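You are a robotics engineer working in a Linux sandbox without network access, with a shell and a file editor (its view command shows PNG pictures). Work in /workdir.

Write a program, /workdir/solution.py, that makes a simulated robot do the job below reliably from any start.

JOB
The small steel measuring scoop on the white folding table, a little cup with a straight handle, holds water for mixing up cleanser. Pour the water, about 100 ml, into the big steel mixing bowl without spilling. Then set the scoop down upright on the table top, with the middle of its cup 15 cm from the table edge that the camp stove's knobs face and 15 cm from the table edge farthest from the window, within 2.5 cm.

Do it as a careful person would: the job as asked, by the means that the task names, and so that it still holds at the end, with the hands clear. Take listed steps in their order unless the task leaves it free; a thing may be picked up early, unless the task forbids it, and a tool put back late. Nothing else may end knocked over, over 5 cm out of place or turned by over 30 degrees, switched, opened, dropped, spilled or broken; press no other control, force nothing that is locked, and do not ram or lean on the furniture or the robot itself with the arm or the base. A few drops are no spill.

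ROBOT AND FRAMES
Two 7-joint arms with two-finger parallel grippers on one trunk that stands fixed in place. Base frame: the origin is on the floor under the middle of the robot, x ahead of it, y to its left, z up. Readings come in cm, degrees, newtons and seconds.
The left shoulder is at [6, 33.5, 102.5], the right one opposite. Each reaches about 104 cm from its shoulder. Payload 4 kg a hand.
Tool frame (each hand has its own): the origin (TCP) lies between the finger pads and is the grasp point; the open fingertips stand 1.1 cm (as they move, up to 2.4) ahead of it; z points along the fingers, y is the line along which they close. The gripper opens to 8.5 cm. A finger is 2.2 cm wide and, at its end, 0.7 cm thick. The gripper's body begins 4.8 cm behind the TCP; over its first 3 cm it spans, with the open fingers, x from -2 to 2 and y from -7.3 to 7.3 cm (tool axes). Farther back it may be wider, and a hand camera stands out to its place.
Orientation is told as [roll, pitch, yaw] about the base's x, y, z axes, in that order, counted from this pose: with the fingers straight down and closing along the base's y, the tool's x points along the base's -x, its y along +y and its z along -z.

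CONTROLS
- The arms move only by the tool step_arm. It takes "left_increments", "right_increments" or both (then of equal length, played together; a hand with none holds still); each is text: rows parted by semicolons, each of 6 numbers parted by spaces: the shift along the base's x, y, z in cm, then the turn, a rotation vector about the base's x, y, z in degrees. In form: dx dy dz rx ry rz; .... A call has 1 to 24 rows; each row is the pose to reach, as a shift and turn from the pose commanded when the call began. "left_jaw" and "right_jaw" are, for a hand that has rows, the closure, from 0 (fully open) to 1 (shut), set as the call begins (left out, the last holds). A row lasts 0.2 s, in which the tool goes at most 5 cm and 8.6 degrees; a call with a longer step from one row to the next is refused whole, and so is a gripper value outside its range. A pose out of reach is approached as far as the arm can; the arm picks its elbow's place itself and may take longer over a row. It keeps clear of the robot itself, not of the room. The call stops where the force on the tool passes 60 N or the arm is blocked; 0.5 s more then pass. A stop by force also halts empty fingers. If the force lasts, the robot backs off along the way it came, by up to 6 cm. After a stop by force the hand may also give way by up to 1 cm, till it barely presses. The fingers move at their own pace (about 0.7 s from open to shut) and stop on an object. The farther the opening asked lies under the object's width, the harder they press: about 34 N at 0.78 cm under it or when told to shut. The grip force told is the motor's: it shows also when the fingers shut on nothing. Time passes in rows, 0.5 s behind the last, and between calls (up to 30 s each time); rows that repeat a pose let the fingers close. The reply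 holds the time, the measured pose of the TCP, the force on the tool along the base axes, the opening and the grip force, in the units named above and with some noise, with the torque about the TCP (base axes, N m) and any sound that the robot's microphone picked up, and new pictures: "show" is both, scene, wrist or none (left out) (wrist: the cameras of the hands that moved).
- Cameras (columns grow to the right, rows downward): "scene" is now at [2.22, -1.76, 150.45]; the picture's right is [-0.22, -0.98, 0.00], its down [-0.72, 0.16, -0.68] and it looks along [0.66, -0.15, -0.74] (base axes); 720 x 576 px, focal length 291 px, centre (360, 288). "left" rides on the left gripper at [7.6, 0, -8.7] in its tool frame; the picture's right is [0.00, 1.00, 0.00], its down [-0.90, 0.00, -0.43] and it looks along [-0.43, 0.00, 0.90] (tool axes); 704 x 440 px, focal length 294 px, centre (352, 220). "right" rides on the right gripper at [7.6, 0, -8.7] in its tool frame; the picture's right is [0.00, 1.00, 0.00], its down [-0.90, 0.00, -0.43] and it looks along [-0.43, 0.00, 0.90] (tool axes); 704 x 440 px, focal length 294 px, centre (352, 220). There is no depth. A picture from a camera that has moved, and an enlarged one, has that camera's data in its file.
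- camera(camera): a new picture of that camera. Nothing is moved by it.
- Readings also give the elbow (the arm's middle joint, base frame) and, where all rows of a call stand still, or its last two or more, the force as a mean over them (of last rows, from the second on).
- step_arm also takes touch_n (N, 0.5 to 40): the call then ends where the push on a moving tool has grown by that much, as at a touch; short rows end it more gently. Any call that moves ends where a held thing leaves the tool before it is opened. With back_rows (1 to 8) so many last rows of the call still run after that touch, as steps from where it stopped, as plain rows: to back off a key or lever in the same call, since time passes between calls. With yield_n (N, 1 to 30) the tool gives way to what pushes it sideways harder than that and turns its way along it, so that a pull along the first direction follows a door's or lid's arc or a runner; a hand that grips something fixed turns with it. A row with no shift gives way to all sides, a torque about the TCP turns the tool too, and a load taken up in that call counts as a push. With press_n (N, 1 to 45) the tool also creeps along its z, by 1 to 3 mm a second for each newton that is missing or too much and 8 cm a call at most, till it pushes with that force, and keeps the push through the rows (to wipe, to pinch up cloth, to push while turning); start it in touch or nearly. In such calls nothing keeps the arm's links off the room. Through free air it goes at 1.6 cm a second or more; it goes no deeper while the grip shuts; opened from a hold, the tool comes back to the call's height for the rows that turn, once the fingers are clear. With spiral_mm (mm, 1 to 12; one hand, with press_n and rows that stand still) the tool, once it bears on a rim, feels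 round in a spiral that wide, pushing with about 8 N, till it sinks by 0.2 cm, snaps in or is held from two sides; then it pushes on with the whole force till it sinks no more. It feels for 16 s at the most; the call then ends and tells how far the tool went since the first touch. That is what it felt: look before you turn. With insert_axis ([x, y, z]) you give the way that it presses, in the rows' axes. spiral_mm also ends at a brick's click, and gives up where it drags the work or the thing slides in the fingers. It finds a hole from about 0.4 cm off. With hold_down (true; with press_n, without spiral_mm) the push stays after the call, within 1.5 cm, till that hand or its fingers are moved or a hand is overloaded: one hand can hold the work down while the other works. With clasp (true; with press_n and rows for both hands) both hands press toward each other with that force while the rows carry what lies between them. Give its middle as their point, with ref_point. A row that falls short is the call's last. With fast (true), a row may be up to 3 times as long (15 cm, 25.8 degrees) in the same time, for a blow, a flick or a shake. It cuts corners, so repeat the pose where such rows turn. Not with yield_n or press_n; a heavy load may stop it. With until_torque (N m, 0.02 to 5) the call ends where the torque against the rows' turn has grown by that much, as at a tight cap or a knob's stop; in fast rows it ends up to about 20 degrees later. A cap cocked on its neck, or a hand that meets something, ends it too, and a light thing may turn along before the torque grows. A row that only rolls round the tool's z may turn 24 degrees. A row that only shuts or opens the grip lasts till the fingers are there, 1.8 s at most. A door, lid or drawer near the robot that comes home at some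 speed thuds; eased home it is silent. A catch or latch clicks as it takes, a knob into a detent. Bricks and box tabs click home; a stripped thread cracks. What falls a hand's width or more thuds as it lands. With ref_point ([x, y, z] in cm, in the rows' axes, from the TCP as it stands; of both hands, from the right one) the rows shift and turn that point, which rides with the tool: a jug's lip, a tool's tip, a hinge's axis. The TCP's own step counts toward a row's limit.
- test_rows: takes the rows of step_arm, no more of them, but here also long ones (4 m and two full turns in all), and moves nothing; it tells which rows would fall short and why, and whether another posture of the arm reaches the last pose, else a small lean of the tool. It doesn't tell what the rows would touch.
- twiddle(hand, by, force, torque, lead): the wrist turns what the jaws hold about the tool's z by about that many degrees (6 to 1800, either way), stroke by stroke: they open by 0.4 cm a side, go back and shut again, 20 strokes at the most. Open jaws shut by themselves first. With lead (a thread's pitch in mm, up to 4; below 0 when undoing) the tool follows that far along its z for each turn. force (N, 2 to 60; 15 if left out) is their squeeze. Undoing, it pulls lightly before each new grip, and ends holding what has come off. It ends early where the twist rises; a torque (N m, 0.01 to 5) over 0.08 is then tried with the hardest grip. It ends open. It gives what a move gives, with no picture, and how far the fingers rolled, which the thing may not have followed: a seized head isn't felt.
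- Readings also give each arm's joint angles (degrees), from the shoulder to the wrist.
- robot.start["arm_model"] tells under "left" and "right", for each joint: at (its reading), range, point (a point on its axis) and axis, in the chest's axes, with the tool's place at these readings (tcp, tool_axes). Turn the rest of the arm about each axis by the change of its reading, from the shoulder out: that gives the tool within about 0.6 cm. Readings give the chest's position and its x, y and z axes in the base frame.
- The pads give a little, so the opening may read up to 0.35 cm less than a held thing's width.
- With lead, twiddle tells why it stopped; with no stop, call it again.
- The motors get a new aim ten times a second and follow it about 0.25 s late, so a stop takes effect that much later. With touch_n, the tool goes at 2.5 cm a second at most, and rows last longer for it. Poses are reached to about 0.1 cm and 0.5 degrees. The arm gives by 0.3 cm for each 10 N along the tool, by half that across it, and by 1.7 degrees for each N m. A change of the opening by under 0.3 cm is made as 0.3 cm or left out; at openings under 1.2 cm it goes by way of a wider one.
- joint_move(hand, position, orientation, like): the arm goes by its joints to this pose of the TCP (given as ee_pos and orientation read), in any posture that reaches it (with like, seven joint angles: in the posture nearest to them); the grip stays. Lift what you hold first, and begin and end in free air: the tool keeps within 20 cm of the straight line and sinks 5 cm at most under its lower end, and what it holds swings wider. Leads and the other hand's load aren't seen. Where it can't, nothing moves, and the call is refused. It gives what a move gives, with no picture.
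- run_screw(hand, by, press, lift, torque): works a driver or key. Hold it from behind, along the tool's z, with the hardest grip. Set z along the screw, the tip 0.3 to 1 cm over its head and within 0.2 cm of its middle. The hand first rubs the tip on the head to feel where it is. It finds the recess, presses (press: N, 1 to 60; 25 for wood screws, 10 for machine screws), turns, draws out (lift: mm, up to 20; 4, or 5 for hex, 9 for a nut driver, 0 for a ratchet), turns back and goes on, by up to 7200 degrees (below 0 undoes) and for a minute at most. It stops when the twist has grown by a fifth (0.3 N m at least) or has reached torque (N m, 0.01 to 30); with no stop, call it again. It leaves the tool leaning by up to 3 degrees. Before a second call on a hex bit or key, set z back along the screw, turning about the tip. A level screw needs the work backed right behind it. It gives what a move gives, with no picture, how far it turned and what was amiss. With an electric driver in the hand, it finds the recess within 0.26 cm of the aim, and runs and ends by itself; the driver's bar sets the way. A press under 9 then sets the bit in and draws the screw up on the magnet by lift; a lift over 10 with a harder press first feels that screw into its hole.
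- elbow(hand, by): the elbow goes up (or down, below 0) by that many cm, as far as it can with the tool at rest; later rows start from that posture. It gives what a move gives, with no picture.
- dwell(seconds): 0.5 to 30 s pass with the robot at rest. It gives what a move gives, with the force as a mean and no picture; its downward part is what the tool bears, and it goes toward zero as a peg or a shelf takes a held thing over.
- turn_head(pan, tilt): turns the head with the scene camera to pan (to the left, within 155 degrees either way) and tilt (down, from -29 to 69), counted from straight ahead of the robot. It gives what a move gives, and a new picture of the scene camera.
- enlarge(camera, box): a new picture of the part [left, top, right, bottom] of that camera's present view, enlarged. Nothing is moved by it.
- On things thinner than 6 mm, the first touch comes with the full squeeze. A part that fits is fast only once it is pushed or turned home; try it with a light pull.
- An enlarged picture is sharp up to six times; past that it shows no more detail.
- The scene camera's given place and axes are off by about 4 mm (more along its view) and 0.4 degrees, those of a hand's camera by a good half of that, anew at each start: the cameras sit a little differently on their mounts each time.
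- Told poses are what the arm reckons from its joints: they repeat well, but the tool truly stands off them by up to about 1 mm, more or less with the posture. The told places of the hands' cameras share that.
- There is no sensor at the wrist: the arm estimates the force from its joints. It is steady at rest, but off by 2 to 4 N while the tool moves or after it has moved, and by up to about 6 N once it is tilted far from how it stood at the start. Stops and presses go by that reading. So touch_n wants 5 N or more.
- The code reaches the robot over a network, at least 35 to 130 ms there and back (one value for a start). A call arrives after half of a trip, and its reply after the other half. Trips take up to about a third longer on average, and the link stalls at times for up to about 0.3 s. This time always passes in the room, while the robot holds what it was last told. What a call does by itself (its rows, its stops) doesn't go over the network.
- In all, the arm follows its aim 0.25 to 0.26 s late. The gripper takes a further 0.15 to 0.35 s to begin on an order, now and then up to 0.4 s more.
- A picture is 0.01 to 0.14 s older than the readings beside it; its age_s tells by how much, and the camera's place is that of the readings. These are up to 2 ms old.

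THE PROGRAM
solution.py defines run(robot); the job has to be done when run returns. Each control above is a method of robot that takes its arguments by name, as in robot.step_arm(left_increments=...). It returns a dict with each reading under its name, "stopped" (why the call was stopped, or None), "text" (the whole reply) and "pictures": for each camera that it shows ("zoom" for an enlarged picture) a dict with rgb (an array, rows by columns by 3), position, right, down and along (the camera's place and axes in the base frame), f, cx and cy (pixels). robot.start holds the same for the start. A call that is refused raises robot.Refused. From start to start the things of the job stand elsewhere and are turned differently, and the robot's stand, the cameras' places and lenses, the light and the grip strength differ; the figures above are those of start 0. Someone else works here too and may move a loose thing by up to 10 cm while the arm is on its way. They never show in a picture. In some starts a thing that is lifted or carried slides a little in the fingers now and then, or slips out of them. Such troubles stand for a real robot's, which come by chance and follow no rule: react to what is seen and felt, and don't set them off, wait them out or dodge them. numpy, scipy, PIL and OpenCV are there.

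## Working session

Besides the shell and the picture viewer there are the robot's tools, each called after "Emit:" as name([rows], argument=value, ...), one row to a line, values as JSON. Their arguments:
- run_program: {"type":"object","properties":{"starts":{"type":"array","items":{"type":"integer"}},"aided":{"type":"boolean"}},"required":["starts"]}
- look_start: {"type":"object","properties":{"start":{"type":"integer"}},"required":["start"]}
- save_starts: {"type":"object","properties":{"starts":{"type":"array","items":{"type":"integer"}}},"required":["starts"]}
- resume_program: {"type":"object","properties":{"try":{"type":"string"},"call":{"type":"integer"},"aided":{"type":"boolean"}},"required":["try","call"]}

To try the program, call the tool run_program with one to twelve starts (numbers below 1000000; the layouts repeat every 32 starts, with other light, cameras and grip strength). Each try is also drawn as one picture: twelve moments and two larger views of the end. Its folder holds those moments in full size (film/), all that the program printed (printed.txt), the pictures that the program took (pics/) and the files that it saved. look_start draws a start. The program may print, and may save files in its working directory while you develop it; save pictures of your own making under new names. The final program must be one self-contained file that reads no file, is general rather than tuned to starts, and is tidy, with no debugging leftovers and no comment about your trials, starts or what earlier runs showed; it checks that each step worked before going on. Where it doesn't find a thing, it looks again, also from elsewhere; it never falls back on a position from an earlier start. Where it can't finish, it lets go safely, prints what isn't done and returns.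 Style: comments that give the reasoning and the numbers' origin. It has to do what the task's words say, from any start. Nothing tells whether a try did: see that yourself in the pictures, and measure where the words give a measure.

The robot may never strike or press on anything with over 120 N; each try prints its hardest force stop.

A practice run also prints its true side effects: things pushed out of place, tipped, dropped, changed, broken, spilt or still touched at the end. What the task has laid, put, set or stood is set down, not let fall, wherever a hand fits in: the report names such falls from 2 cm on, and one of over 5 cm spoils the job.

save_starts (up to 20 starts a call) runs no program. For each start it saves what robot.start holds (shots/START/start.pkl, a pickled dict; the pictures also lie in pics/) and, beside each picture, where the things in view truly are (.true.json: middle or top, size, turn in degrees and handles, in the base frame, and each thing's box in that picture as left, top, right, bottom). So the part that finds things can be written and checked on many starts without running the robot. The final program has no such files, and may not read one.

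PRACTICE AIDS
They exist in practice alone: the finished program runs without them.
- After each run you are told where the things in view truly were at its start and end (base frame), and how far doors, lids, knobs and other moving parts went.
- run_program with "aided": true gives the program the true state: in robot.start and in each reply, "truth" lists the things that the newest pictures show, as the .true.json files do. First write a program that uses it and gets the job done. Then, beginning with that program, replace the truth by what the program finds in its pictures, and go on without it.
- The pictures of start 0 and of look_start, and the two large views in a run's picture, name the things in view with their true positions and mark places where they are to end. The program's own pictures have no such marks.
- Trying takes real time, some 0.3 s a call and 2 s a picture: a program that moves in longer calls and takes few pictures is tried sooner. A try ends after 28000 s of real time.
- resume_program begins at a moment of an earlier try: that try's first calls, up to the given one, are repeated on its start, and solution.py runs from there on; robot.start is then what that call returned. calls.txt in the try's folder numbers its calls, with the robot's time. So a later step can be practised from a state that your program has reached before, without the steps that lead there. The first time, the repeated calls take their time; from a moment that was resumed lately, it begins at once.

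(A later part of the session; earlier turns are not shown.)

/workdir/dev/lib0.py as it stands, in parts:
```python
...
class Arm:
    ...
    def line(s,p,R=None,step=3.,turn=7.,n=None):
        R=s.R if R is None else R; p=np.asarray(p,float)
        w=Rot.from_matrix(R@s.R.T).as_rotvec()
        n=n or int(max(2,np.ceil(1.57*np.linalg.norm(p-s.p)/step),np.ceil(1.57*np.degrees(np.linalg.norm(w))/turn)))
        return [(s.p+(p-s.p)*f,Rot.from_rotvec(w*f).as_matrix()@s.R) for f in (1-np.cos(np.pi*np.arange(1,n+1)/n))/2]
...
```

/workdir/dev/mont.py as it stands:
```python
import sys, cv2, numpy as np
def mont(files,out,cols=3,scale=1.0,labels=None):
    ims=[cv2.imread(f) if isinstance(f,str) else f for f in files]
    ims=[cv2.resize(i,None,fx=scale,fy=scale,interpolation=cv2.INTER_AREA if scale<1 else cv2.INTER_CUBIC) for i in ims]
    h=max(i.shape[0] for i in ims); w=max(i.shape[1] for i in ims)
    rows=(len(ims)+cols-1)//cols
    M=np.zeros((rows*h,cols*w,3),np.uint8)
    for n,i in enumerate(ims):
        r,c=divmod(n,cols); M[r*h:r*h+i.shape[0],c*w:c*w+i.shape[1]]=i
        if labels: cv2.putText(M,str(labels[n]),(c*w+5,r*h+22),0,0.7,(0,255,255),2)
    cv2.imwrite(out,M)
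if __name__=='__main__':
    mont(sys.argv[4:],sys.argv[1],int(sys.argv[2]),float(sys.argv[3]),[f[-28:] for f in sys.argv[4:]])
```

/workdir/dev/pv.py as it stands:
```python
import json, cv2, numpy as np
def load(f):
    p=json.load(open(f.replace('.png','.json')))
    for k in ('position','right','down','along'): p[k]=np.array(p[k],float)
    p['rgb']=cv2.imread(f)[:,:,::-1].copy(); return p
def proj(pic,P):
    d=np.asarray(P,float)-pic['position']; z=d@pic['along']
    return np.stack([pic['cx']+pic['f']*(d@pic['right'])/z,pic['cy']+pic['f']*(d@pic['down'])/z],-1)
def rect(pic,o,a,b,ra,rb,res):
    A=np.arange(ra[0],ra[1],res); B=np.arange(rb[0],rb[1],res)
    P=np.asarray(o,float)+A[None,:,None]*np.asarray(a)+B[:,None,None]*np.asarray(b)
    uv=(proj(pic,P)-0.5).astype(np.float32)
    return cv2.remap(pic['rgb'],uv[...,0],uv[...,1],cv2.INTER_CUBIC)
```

Emit:
run_program(starts=[8], aided=true)

```text
start 8: the program ran to its end; ended at 79 s after 57 calls; force stops 0; side effects: none; picture: runs/006_start8/film.png
truly, at the start (base frame, cm): measuring cup middle [71.4, 9.2, 76.6], turned 135.0 degrees; steel mixing bowl middle [82.7, -24.4, 77.9], turned -45.0 degrees; berry skin middle [52.7, -2.3, 74.2], turned -5.0 degrees; glass pot lid middle [79.4, 30.9, 103.9], turned -97.0 degrees; left burner knob middle [71.8, 15.4, 78.8], turned to 0.0 degrees (shut 0.0, open 160.0); stock pot middle [79.5, 30.7, 92.0], turned -45.0 degrees; left wind shield middle [69.6, 47.3, 90.1], turned to 0.0 degrees (shut 90.0, open 0.0)
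truly, at the end (base frame, cm): measuring cup middle [50.0, 13.6, 76.6], turned 135.0 degrees; steel mixing bowl middle [82.7, -24.4, 77.9], turned -45.0 degrees; berry skin middle [52.7, -2.3, 74.2], turned -5.0 degrees; left burner knob middle [71.8, 15.4, 78.8], turned to 0.0 degrees (shut 0.0, open 160.0); igniter button middle [78.5, 9.2, 79.2], slid to -0.0 (shut 0.0, open 0.6); stock pot middle [79.5, 30.7, 92.0], turned -45.0 degrees; glass pot lid middle [79.4, 30.9, 103.9], turned -97.0 degrees; right burner knob middle [84.6, 2.6, 78.8], turned to 0.0 degrees (shut 0.0, open 160.0); stove grate middle [86.4, 23.8, 81.4], turned -45.0 degrees; camp stove middle [86.8, 23.2, 78.6], turned -45.0 degrees; left wind shield middle [69.6, 47.3, 90.1], turned to 0.0 degrees (shut 90.0, open 0.0)
truly, parts that move: left burner knob turns from 0 (shut) to 160 (open) degrees: 0 at the start, 0 to 0 on the way, 0 at the end; left wind shield turns from 90 (shut) to 0 (open) degrees: 0 at the start, 0 to 0 on the way, 0 at the end; igniter button slides from 0 (shut) to 6 (open) mm: -0 at the start, -0 to -0 on the way, -0 at the end; right burner knob turns from 0 (shut) to 160 (open) degrees: 0 at the start, 0 to 0 on the way, 0 at the end; right wind shield turns from 90 (shut) to 0 (open) degrees: 0 at the start, 0 to 0 on the way, 0 at the end; stove lid turns from 0 (shut) to 90 (open) degrees: 90 at the start, 90 to 90 on the way, 90 at the end
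.2 -7.8  1.3] elbow [39.71, -50.59, 120.49] bowl [82.7, -24.4, 77.9] {}
zoom (576, 720, 3) 1462.1 414.0 544.5 [ 0.6396 -0.2036 -0.7413] [268, 167, 428, 295]
   cup [86.9, -25.4, 92.3] -33.0 tilt 105 [85.9, 98.7] in hand [ 1.8 -3.6  1.9] [ 5.2 -7.8  1.3] elbow [39.71, -50.59, 120.49] bowl [82.7, -24.4, 77.9] {}
t 61.1 right err [-0.02  0.02  0.02] [-0.1  0.2  0.1] w 7.81 gf 20.1 F [-0.3, 1.3, -1.2] T [-0.26, -0.08, -0.21] q [5.5, 56.6, 7.7, 50.0, -28.3, 57.2, -18.8] None
t 64.3 right err [-0.02  0.01 -0.01] [-0.1  0.1 -0.1] w 7.81 gf 20.5 F [-1.6, 3.2, -3.1] T [-0.39, -0.14, -0.15] q [13.5, 47.5, 8.2, 78.8, -12.5, 19.3, 7.3] None
   cup [81.4, -18.2, 86.4] 67.0 tilt 0 [83.7, 89.0] in hand [ 1.7 -3.5  1.9] [ 5.1 -7.8  1.3] elbow [36.4, -26.3, 130.8] bowl [82.7, -24.4, 77.9] {}
zoom (576, 720, 3) 1462.1 409.5 468.0 [ 0.6396 -0.2036 -0.7413] [269, 184, 429, 312]
t 69.3 right err [0.02 0.02 0.  ] [-0.2 -0.   0. ] w 7.81 gf 20.0 F [-2.4, 0.4, -1.3] T [-0.04, -0.24, -0.3] q [10.9, 46.0, -34.7, 92.8, 2.2, 20.3, 42.4] None
   cup [50.0, 13.6, 86.5] 135.0 tilt 0 [83.9, 89.1] in hand [ 1.6 -3.7  1.9] [ 4.9 -7.9  1.3] elbow [35.59, -27.99, 132.0] bowl [82.7, -24.4, 77.9] {}
t 71.9 right err [ 0.01  0.02 -0.05] [-0.2  0.1  0.1] w 7.81 gf 20.1 F [-1.0, 1.4, -0.3] T [-0.12, 0.09, 0.06] q [12.1, 55.5, -32.5, 95.1, 4.7, 9.5, 44.4] None
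   cup [50.0, 13.6, 77.5] 135.0 tilt 0 [74.9, 80.1] in hand [ 1.6 -3.7  1.9] [ 4.9 -7.9  1.3] elbow [39.8, -26.41, 126.6] bowl [82.7, -24.4, 77.9] {}
t 73.7 right err [0.02 0.02 0.18] [-0.1 -0.1  0. ] w 7.81 gf 19.3 F [-0.9, -0.7, 3.6] T [0.01, 0.13, 0.24] q [12.2, 56.5, -32.3, 95.2, 5.0, 8.4, 44.7] None
   cup [50.0, 13.6, 76.6] 135.0 tilt 0 [74.0, 79.2] in hand [ 1.6 -3.7  1.9] [ 4.9 -7.9  1.3] elbow [40.2, -26.21, 125.99] bowl [82.7, -24.4, 77.9] {}
t 75.2 right err [0.01 0.02 0.18] [-0.1 -0.1  0. ] w 8.51 gf 0.0 F [-0.2, 0.0, 0.4] T [0.02, 0.14, 0.25] q [12.2, 56.5, -32.3, 95.2, 5.0, 8.4, 44.6] None
   cup [50.0, 13.6, 76.6] 135.0 tilt 0 [74.0, 79.2] in hand [ 1.6 -3.7  1.9] [ 4.9 -7.9  1.3] elbow [40.2, -26.21, 125.99] bowl [82.7, -24.4, 77.9] {}
t 79.0 right err [ 0.03 -0.03 -0.01] [-0.1 -0.1  0. ] w 8.51 gf 0.0 F [-1.3, 2.2, -1.5] T [-0.18, -0.03, -0.27] q [9.9, 41.6, -36.5, 90.2, 1.8, 26.8, 40.6] None
   cup [50.0, 13.6, 76.6] 135.0 tilt 0 [74.0, 79.2] in hand [-6.9 -3.7 14.2] [-3.6 -8.  13.6] elbow [33.43, -28.9, 134.19] bowl [82.7, -24.4, 77.9] {}
zoom (576, 720, 3) 1462.1 409.5 468.0 [ 0.6396 -0.2036 -0.7412] [269, 184, 429, 312]
```

```bash
cd /workdir; cut -c1-260 runs/006_start8/printed.txt
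```

```text
t 6.1 left err [0.07 0.01 0.02] [0.1 0.1 0.1] w 8.51 gf 0.0 F [0.0, -0.2, -0.1] T [-0.04, -0.15, -0.21] q [-98.7, 32.4, -117.2, 84.1, 30.3, 109.3, 168.2] None
t 11.3 right err [0.   0.04 0.  ] [-0.1  0.   0.2] w 8.51 gf 0.0 F [-0.3, 1.7, 0.1] T [-0.4, 0.02, 0.09] q [17.2, 19.8, -15.8, 82.4, 5.5, 78.6, 46.9] None
t 13.8 right err [-0.03  0.07  0.04] [-0.1 -0.2 -0.1] w 8.51 gf 0.1 F [-1.3, 0.4, 0.3] T [-0.04, -0.01, -0.02] q [20.1, 14.6, -12.1, 104.7, -4.5, 36.6, 16.9] None
t 18.0 right err [-0.    0.01 -0.02] [-0.   0.3 -0. ] w 8.51 gf 0.0 F [-0.9, 2.6, 0.8] T [-0.56, 0.15, -0.16] q [9.9, 67.5, -28.2, 45.1, -4.2, 50.5, 60.2] None
   cup [71.4, 9.2, 76.6] 135.0 tilt 0 [74.0, 79.2] in hand [-2.3 -3.7  7.6] [ 1.1 -7.9  7.1] elbow [44.31, -27.0, 118.9] bowl [82.7, -24.4, 77.9] {}
t 21.8 right err [-0.03  0.03 -0.03] [-0.   0.3 -0. ] w 8.51 gf 0.0 F [-1.0, 1.4, 1.0] T [-0.37, 0.05, -0.11] q [9.5, 73.0, -28.6, 46.6, -4.0, 44.4, 63.2] None
   cup [71.4, 9.2, 76.6] 135.0 tilt 0 [74.0, 79.2] in hand [ 1.7 -3.7  1.9] [ 5.1 -7.9  1.3] elbow [45.69, -27.01, 115.1] bowl [82.7, -24.4, 77.9] {}
t 23.6 right err [-0.    0.01  0.04] [-0.1 -0.1 -0. ] w 7.81 gf 20.6 F [-1.8, 0.2, 1.1] T [-0.17, -0.06, -0.22] q [9.5, 72.7, -28.6, 47.1, -3.9, 43.8, 63.3] None
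   cup [71.4, 9.2, 76.6] 135.0 tilt 0 [74.0, 79.2] in hand [ 1.6 -3.7  1.9] [ 5.1 -8.   1.3] elbow [45.59, -27.02, 115.29] bowl [82.7, -24.4, 77.9] {}
t 25.4 right err [-0.03  0.03  0.05] [-0.2 -0.1 -0. ] w 7.81 gf 20.7 F [-0.8, 1.1, -3.4] T [-0.12, 0.06, -0.27] q [9.6, 70.9, -28.5, 47.1, -3.9, 45.3, 62.3] None
   cup [71.3, 9.2, 78.6] 135.0 tilt 0 [76.0, 81.2] in hand [ 1.6 -3.8  1.9] [ 5.  -8.   1.3] elbow [45.18, -27.0, 116.51] bowl [82.7, -24.4, 77.9] {}
t 27.8 right err [-0.03 -0.02 -0.02] [-0.2 -0.1 -0. ] w 7.81 gf 20.7 F [-2.7, 2.5, -2.8] T [-0.17, -0.22, -0.38] q [10.1, 65.2, -28.1, 44.2, -4.0, 52.9, 58.9] None
   cup [71.4, 9.2, 86.5] 135.0 tilt 0 [83.9, 89.1] in hand [ 1.7 -3.7  2. ] [ 5.  -8.   1.3] elbow [43.6, -26.91, 120.37] bowl [82.7, -24.4, 77.9] {}
t 32.8 right err [ 0.01 -0.01 -0.01] [-0.1 -0.1  0.1] w 7.81 gf 20.9 F [-1.4, 2.2, -3.8] T [-0.4, 0.09, -0.13] q [13.5, 47.5, 8.4, 78.9, -13.4, 19.2, 8.3] None
   cup [81.4, -18.2, 86.4] 67.0 tilt 0 [83.8, 89.0] in hand [ 1.7 -3.6  1.9] [ 5.1 -7.8  1.3] elbow [36.4, -26.3, 130.8] bowl [82.7, -24.4, 77.9] {}
-60 0 -30 every row is in reach
-60 0 0 every row is in reach
-60 0 30 every row is in reach
-60 0 50 every row is in reach
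-45 0 -30 every row is in reach
-45 0 0 every row is in reach
-45 0 30 every row is in reach
-45 0 50 every row is in reach
-30 0 -30 every row is in reach
-30 0 0 every row is in reach
-30 0 30 every row is in reach
-30 0 50 every row is in reach
-15 0 -30 right hand would fall short: row 6, 7 (row 6: joint 4 at its end (1 is at the shoulder); short by 0.4 cm and 3.0 degrees; another posture of the arm reaches the last pose)
-15 0 0 right hand would fall short: row 7, 8 (row 7: joint 4 at its end (1 is at the shoulder); short by 1.1 cm and 14.0 degrees; another posture of the arm reaches the last pose)
-15 0 30 right hand would fall short: row 7, 8, 9, 10 (row 7: joint 4 at its end (1 is at the shoulder); short by 0.9 cm and 12.0 degrees; another posture of the arm reaches the last pose)
-15 0 50 right hand would fall short: row 7, 8, 9, 10, 11, 12 (row 7: joint 4 at its end (1 is at the shoulder); short by 0.8 cm and 10.0 degrees; another posture of the arm reaches the last pose)
-15 1 -30 right hand would fall short: row 5, 6, 7, 8, 9, 10, 11, 12, 13, 14 (row 5: joint 4 at its end (1 is at the shoulder); short by 0.7 cm and 8.0 degrees; another posture of the arm reaches the last pose)
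-15 1 0 right hand would fall short: row 5, 6, 7, 8, 9, 10, 11, 12 (row 5: joint 4 at its end (1 is at the shoulder); short by 1.0 cm and 12.0 degrees; another posture of the arm reaches the last pose)
-15 1 30 right hand would fall short: row 5, 6, 7, 8, 9, 10, 11 (row 5: joint 4 at its end (1 is at the shoulder); short by 1.4 cm and 17.0 degrees; another posture of the arm reaches the last pose)
-15 1 50 right hand would fall short: row 5, 6, 7, 8, 9, 10, 11 (row 5: joint 4 at its end (1 is at the shoulder); short by 1.8 cm and 21.0 degrees; another posture of the arm reaches the last pose)
30 0 -30 every row is in reach
30 0 0 every row is in reach
30 0 30 every row is in reach
30 0 50 right hand would fall short: row 15 (row 15: joint 4 at its end (1 is at the shoulder); short by 0.1 cm and 129.0 degrees; another posture of the arm reaches the last pose)
45 0 -30 every row is in reach
45 0 0 every row is in reach
45 0 30 every row is in reach
45 0 50 every row is in reach
t 37.0 right err [0.01 0.04 0.08] [0.2 0.1 0.1] w 7.81 gf 20.6 F [-1.0, 1.2, -3.1] T [-0.35, -0.03, -0.14] q [12.9, 51.0, 11.8, 64.9, -20.8, 40.1, -2.4] None
   cup [82.3, -17.6, 87.4] 55.0 tilt 15 [83.4, 91.5] in hand [ 1.7 -3.6  1.9] [ 5.  -7.8  1.3] elbow [38.11, -26.21, 128.9] bowl [82.7, -24.4, 77.9] {}
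t 40.0 right err [-0.  0.  0.] [-0.1 -0.1  0.1] w 7.81 gf 20.8 F [-2.1, 1.6, -2.6] T [-0.26, -0.01, -0.09] q [8.5, 55.1, 10.7, 53.6, -27.1, 53.7, -13.8] None
   cup [83.6, -17.6, 88.4] 42.0 tilt 30 [83.2, 93.6] in hand [ 1.7 -3.6  1.9] [ 5.1 -7.8  1.3] elbow [40.31, -28.41, 126.49] bowl [82.7, -24.4, 77.9] {}
t 42.6 right err [ 0.   -0.01 -0.03] [ 0.  -0.2  0.1] w 7.81 gf 20.3 F [-1.8, 0.9, -1.5] T [-0.12, -0.12, -0.2] q [2.7, 58.0, 7.2, 48.6, -35.3, 59.1, -22.5] None
   cup [85.1, -18.1, 89.2] 28.0 tilt 45 [83.2, 95.2] in hand [ 1.7 -3.7  1.9] [ 5.1 -7.8  1.3] elbow [41.7, -31.8, 124.69] bowl [82.7, -24.4, 77.9] {}
t 45.2 right err [0.02 0.01 0.05] [-0.  -0.3  0.3] w 7.81 gf 20.5 F [-1.0, 3.0, -1.6] T [-0.37, 0.03, -0.27] q [-3.5, 58.7, 1.6, 52.3, -45.3, 56.0, -26.0] None
   cup [86.4, -19.3, 89.9] 13.0 tilt 60 [83.5, 96.4] in hand [ 1.8 -3.6  2. ] [ 5.1 -7.9  1.3] elbow [41.91, -35.7, 124.3] bowl [82.7, -24.4, 77.9] {}
zoom (576, 720, 3) 1462.1 409.5 544.5 [ 0.6396 -0.2036 -0.7413] [269, 167, 429, 295]
t 47.9 right err [-0.07 -0.06  0.01] [0.1 0.1 0.2] w 7.81 gf 19.9 F [-3.3, 3.2, -1.6] T [-0.41, -0.12, -0.68] q [-11.0, 58.4, -7.2, 62.5, -58.7, 47.4, -21.4] None
   cup [87.1, -21.2, 90.6] -2.0 tilt 75 [84.3, 97.0] in hand [ 1.8 -3.6  1.9] [ 5.1 -7.9  1.3] elbow [40.99, -40.4, 124.59] bowl [82.7, -24.4, 77.9] {}
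zoom (576, 720, 3) 1462.1 414.0 544.5 [ 0.6396 -0.2036 -0.7413] [268, 167, 428, 295]
t 50.5 right err [-0.02 -0.01 -0.01] [0.1 0.  0.1] w 7.81 gf 20.0 F [-1.2, 4.2, -2.3] T [-0.26, -0.01, -0.62] q [-20.8, 60.1, -21.6, 75.1, -80.0, 36.8, -2.8] None
   cup [87.4, -23.2, 91.6] -17.0 tilt 90 [85.7, 97.5] in hand [ 1.8 -3.6  1.9] [ 5.2 -7.9  1.3] elbow [39.81, -46.49, 123.71] bowl [82.7, -24.4, 77.9] {}
t 53.1 right err [ 0.03  0.02 -0.04] [ 0.1 -0.2 -0.2] w 7.81 gf 20.0 F [-3.9, 3.3, -3.6] T [0.07, -0.15, -0.67] q [-26.6, 65.1, -30.3, 87.0, -116.3, 40.7, 31.6] None
   cup [86.9, -25.4, 92.3] -33.0 tilt 105 [85.9, 98.7] in hand [ 1.8 -3.6  1.9] [ 5.2 -7.8  1.3] elbow [39.71, -50.59, 120.49] bowl [82.7, -24.4, 77.9] {}
zoom (576, 720, 3) 1462.1 414.0 544.5 [ 0.6396 -0.2036 -0.7413] [268, 167, 428, 295]
   cup [86.9, -25.4, 92.3] -33.0 tilt 105 [85.9, 98.7] in hand [ 1.8 -3.6  1.9] [ 5.2 -7.8  1.3] elbow [39.71, -50.59, 120.49] bowl [82.7, -24.4, 77.9] {}
t 61.1 right err [-0.02  0.02  0.02] [-0.1  0.2  0.1] w 7.81 gf 20.1 F [-0.3, 1.3, -1.2] T [-0.26, -0.08, -0.21] q [5.5, 56.6, 7.7, 50.0, -28.3, 57.2, -18.8] None
t 64.3 right err [-0.02  0.01 -0.01] [-0.1  0.1 -0.1] w 7.81 gf 20.5 F [-1.6, 3.2, -3.1] T [-0.39, -0.14, -0.15] q [13.5, 47.5, 8.2, 78.8, -12.5, 19.3, 7.3] None
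   cup [81.4, -18.2, 86.4] 67.0 tilt 0 [83.7, 89.0] in hand [ 1.7 -3.5  1.9] [ 5.1 -7.8  1.3] elbow [36.4, -26.3, 130.8] bowl [82.7, -24.4, 77.9] {}
zoom (576, 720, 3) 1462.1 409.5 468.0 [ 0.6396 -0.2036 -0.7413] [269, 184, 429, 312]
t 69.3 right err [0.02 0.02 0.  ] [-0.2 -0.   0. ] w 7.81 gf 20.0 F [-2.4, 0.4, -1.3] T [-0.04, -0.24, -0.3] q [10.9, 46.0, -34.7, 92.8, 2.2, 20.3, 42.4] None
   cup [50.0, 13.6, 86.5] 135.0 tilt 0 [83.9, 89.1] in hand [ 1.6 -3.7  1.9] [ 4.9 -7.9  1.3] elbow [35.59, -27.99, 132.0] bowl [82.7, -24.4, 77.9] {}
t 71.9 right err [ 0.01  0.02 -0.05] [-0.2  0.1  0.1] w 7.81 gf 20.1 F [-1.0, 1.4, -0.3] T [-0.12, 0.09, 0.06] q [12.1, 55.5, -32.5, 95.1, 4.7, 9.5, 44.4] None
   cup [50.0, 13.6, 77.5] 135.0 tilt 0 [74.9, 80.1] in hand [ 1.6 -3.7  1.9] [ 4.9 -7.9  1.3] elbow [39.8, -26.41, 126.6] bowl [82.7, -24.4, 77.9] {}
t 73.7 right err [0.02 0.02 0.18] [-0.1 -0.1  0. ] w 7.81 gf 19.3 F [-0.9, -0.7, 3.6] T [0.01, 0.13, 0.24] q [12.2, 56.5, -32.3, 95.2, 5.0, 8.4, 44.7] None
   cup [50.0, 13.6, 76.6] 135.0 tilt 0 [74.0, 79.2] in hand [ 1.6 -3.7  1.9] [ 4.9 -7.9  1.3] elbow [40.2, -26.21, 125.99] bowl [82.7, -24.4, 77.9] {}
t 75.2 right err [0.01 0.02 0.18] [-0.1 -0.1  0. ] w 8.51 gf 0.0 F [-0.2, 0.0, 0.4] T [0.02, 0.14, 0.25] q [12.2, 56.5, -32.3, 95.2, 5.0, 8.4, 44.6] None
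   cup [50.0, 13.6, 76.6] 135.0 tilt 0 [74.0, 79.2] in hand [ 1.6 -3.7  1.9] [ 4.9 -7.9  1.3] elbow [40.2, -26.21, 125.99] bowl [82.7, -24.4, 77.9] {}
t 79.0 right err [ 0.03 -0.03 -0.01] [-0.1 -0.1  0. ] w 8.51 gf 0.0 F [-1.3, 2.2, -1.5] T [-0.18, -0.03, -0.27] q [9.9, 41.6, -36.5, 90.2, 1.8, 26.8, 40.6] None
   cup [50.0, 13.6, 76.6] 135.0 tilt 0 [74.0, 79.2] in hand [-6.9 -3.7 14.2] [-3.6 -8.  13.6] elbow [33.43, -28.9, 134.19] bowl [82.7, -24.4, 77.9] {}
zoom (576, 720, 3) 1462.1 409.5 468.0 [ 0.6396 -0.2036 -0.7412] [269, 184, 429, 312]
```

```bash
cd /workdir/runs/006_start8/pics; ls *.png | tr '\n' ' '; python3 ../../../dev/mont.py ../../../dev/m1.png 4 0.7 $(ls *_right.png | tail -n +2); python3 ../../../dev/mont.py ../../../dev/m2.png 3 0.9 $(ls *_zoom.png) $(ls *_scene.png | sed -n 10p)
```

```text
000_left.png 000_right.png 000_scene.png 005_right.png 006_right.png 008_right.png 008_scene.png 009_right.png 013_right.png 013_scene.png 042_right.png 042_scene.png 043_right.png 043_scene.png 044_right.png 044_scene.png 045_right.png 045_scene.png 046_zoom.png 047_right.png 047_scene.png 048_zoom.png 049_right.png 049_scene.png 050_right.png 050_scene.png 051_zoom.png 055_right.png 055_scene.png 056_zoom.png 057_right.png 060_right.png 063_right.png 063_scene.png 064_zoom.png 
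```

View /workdir/dev/m1.png

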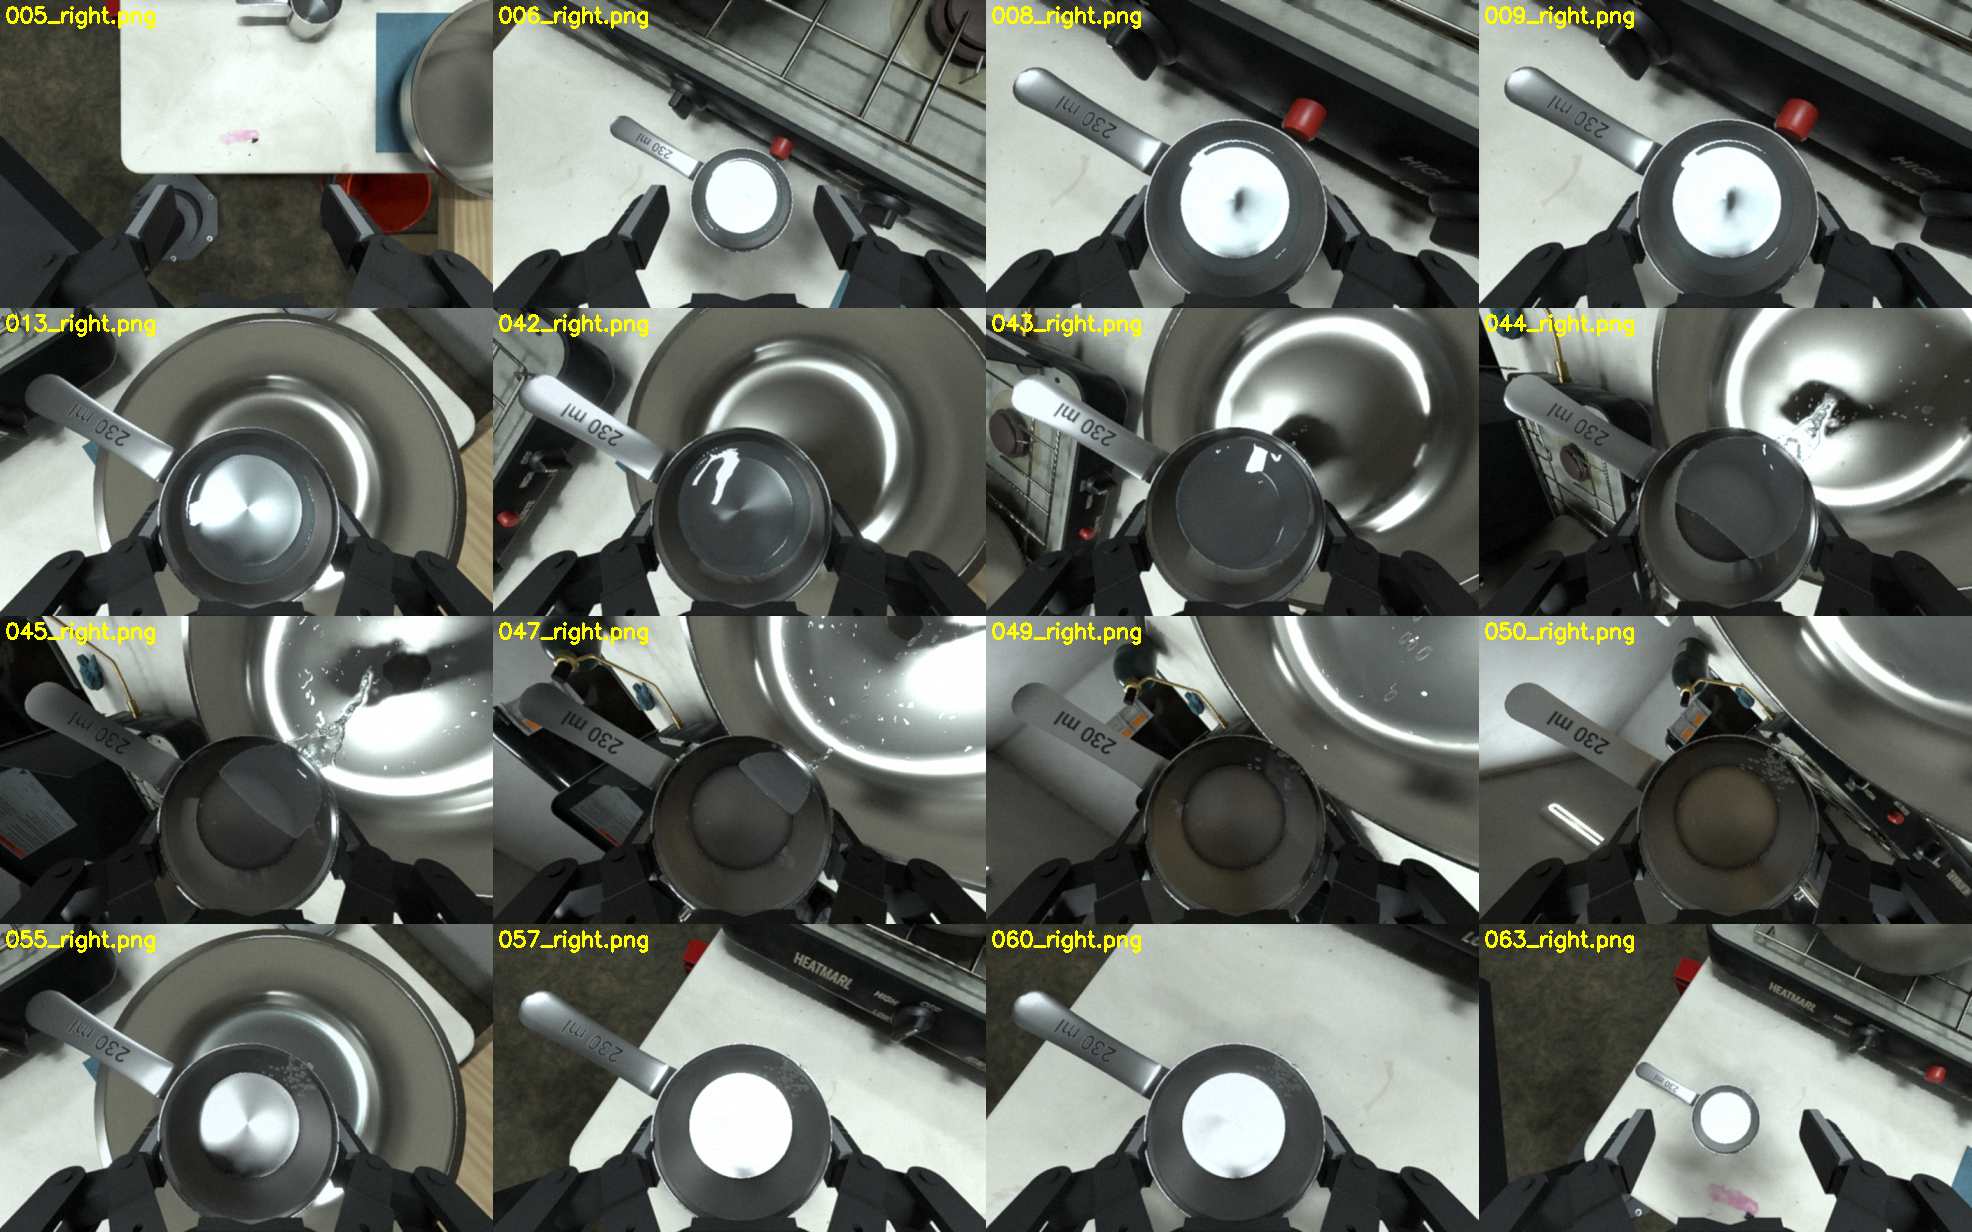

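View /workdir/dev/m2.png

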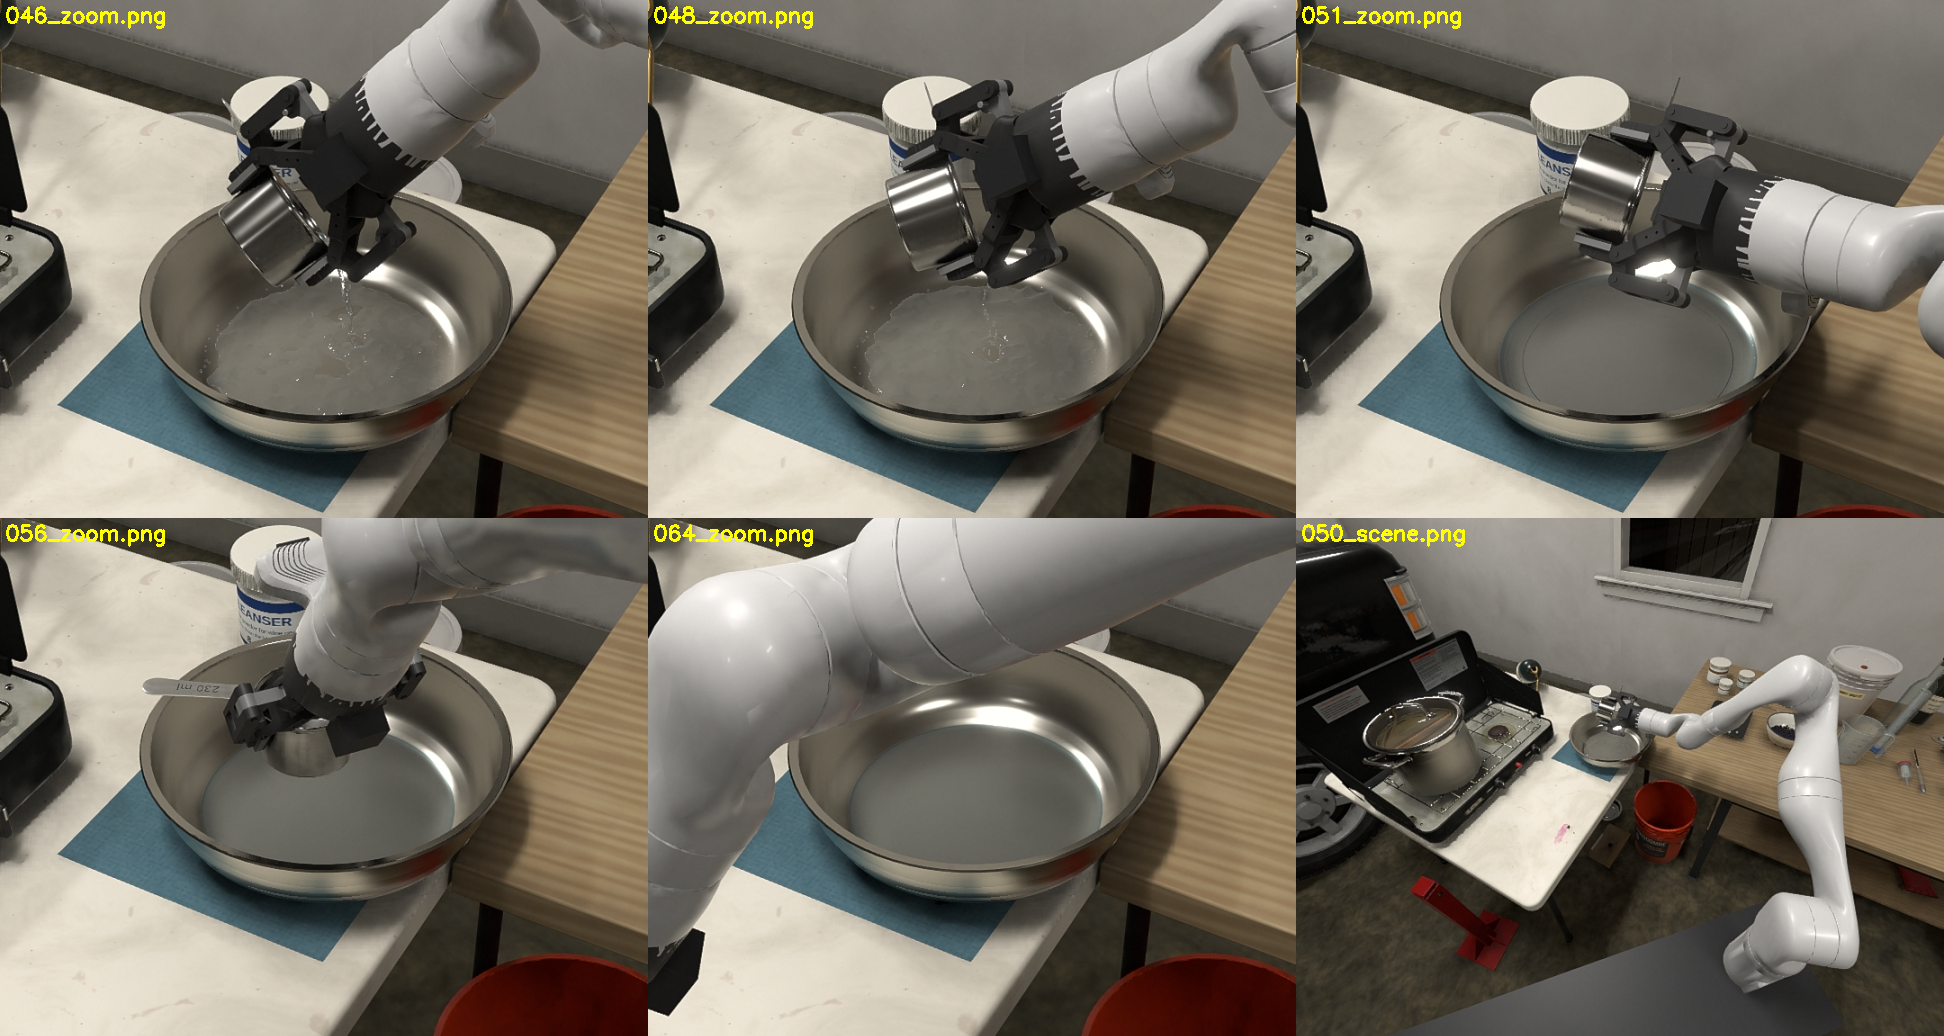

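```bash
cd /workdir; cat > dev/ov.py <<'E'
import sys; sys.path.insert(0,'dev')
from pv import *
from mont import mont
import itertools
def toolpose(p):
    r,d,a=p['right'],p['down'],p['along']
    C=np.array([[0,1,0],[-.903,0,-.4293],[-.4293,0,.903]]).T
    R=np.column_stack([r,d,a])@C.T
    return p['position']-R@np.array([7.53,0,-8.7]),R
def box(c,ax,h):
    V=np.array([np.array(c)+np.array(ax).T@(np.array(s)*h) for s in itertools.product((-1,1),repeat=3)])
    return [(V[i],V[j]) for i in range(8) for j in range(i) if bin(i^j).count('1')==1]
I=np.eye(3)
segs=[]
for s in (1,-1):
    o=[(4.26,1.1),(5.0,1.1),(5.3,-0.5),(6.0,-2),(7.3,-3.7),(7.0,-8.7)]
    for x in (1.2,-1.2):
        segs+=[((x,s*a[0],a[1]),(x,s*b[0],b[1])) for a,b in zip(o,o[1:])]
segs+=box((8.1,0,-9.8),[[.903,0,.43],[0,1,0],[-.43,0,.903]],(2.1,2.1,1.2))
segs+=box((-6,0,-9.5),I,(2.3,2.1,2.3))
segs+=box((5.8,0,-16.5),I,(2,4.7,1.5))
out=[]
for run,zs,hs,dz in (('005_start12','246','244_left',2),('005_start12','273','271_left',2),('006_start8','046','045_right',0),('006_start8','051','050_right',0),('006_start8','056','055_right',0),('003_start0','017','016_left',0)):
    z=load(f'runs/{run}/pics/{zs}_zoom.png'); p,R=toolpose(load(f'runs/{run}/pics/{hs}.png')); p=p+[0,0,dz]
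    im=z['rgb'][:,:,::-1].copy()
    for a,b in segs:
        q=proj(z,np.array([p+R@np.array(a),p+R@np.array(b)])).astype(int); cv2.line(im,tuple(map(int,q[0])),tuple(map(int,q[1])),(0,255,0),1,cv2.LINE_AA)
    out.append(im)
mont(out,'dev/m1.png',3,0.92)
E
python3 dev/ov.py
```

```text
(no output)
```

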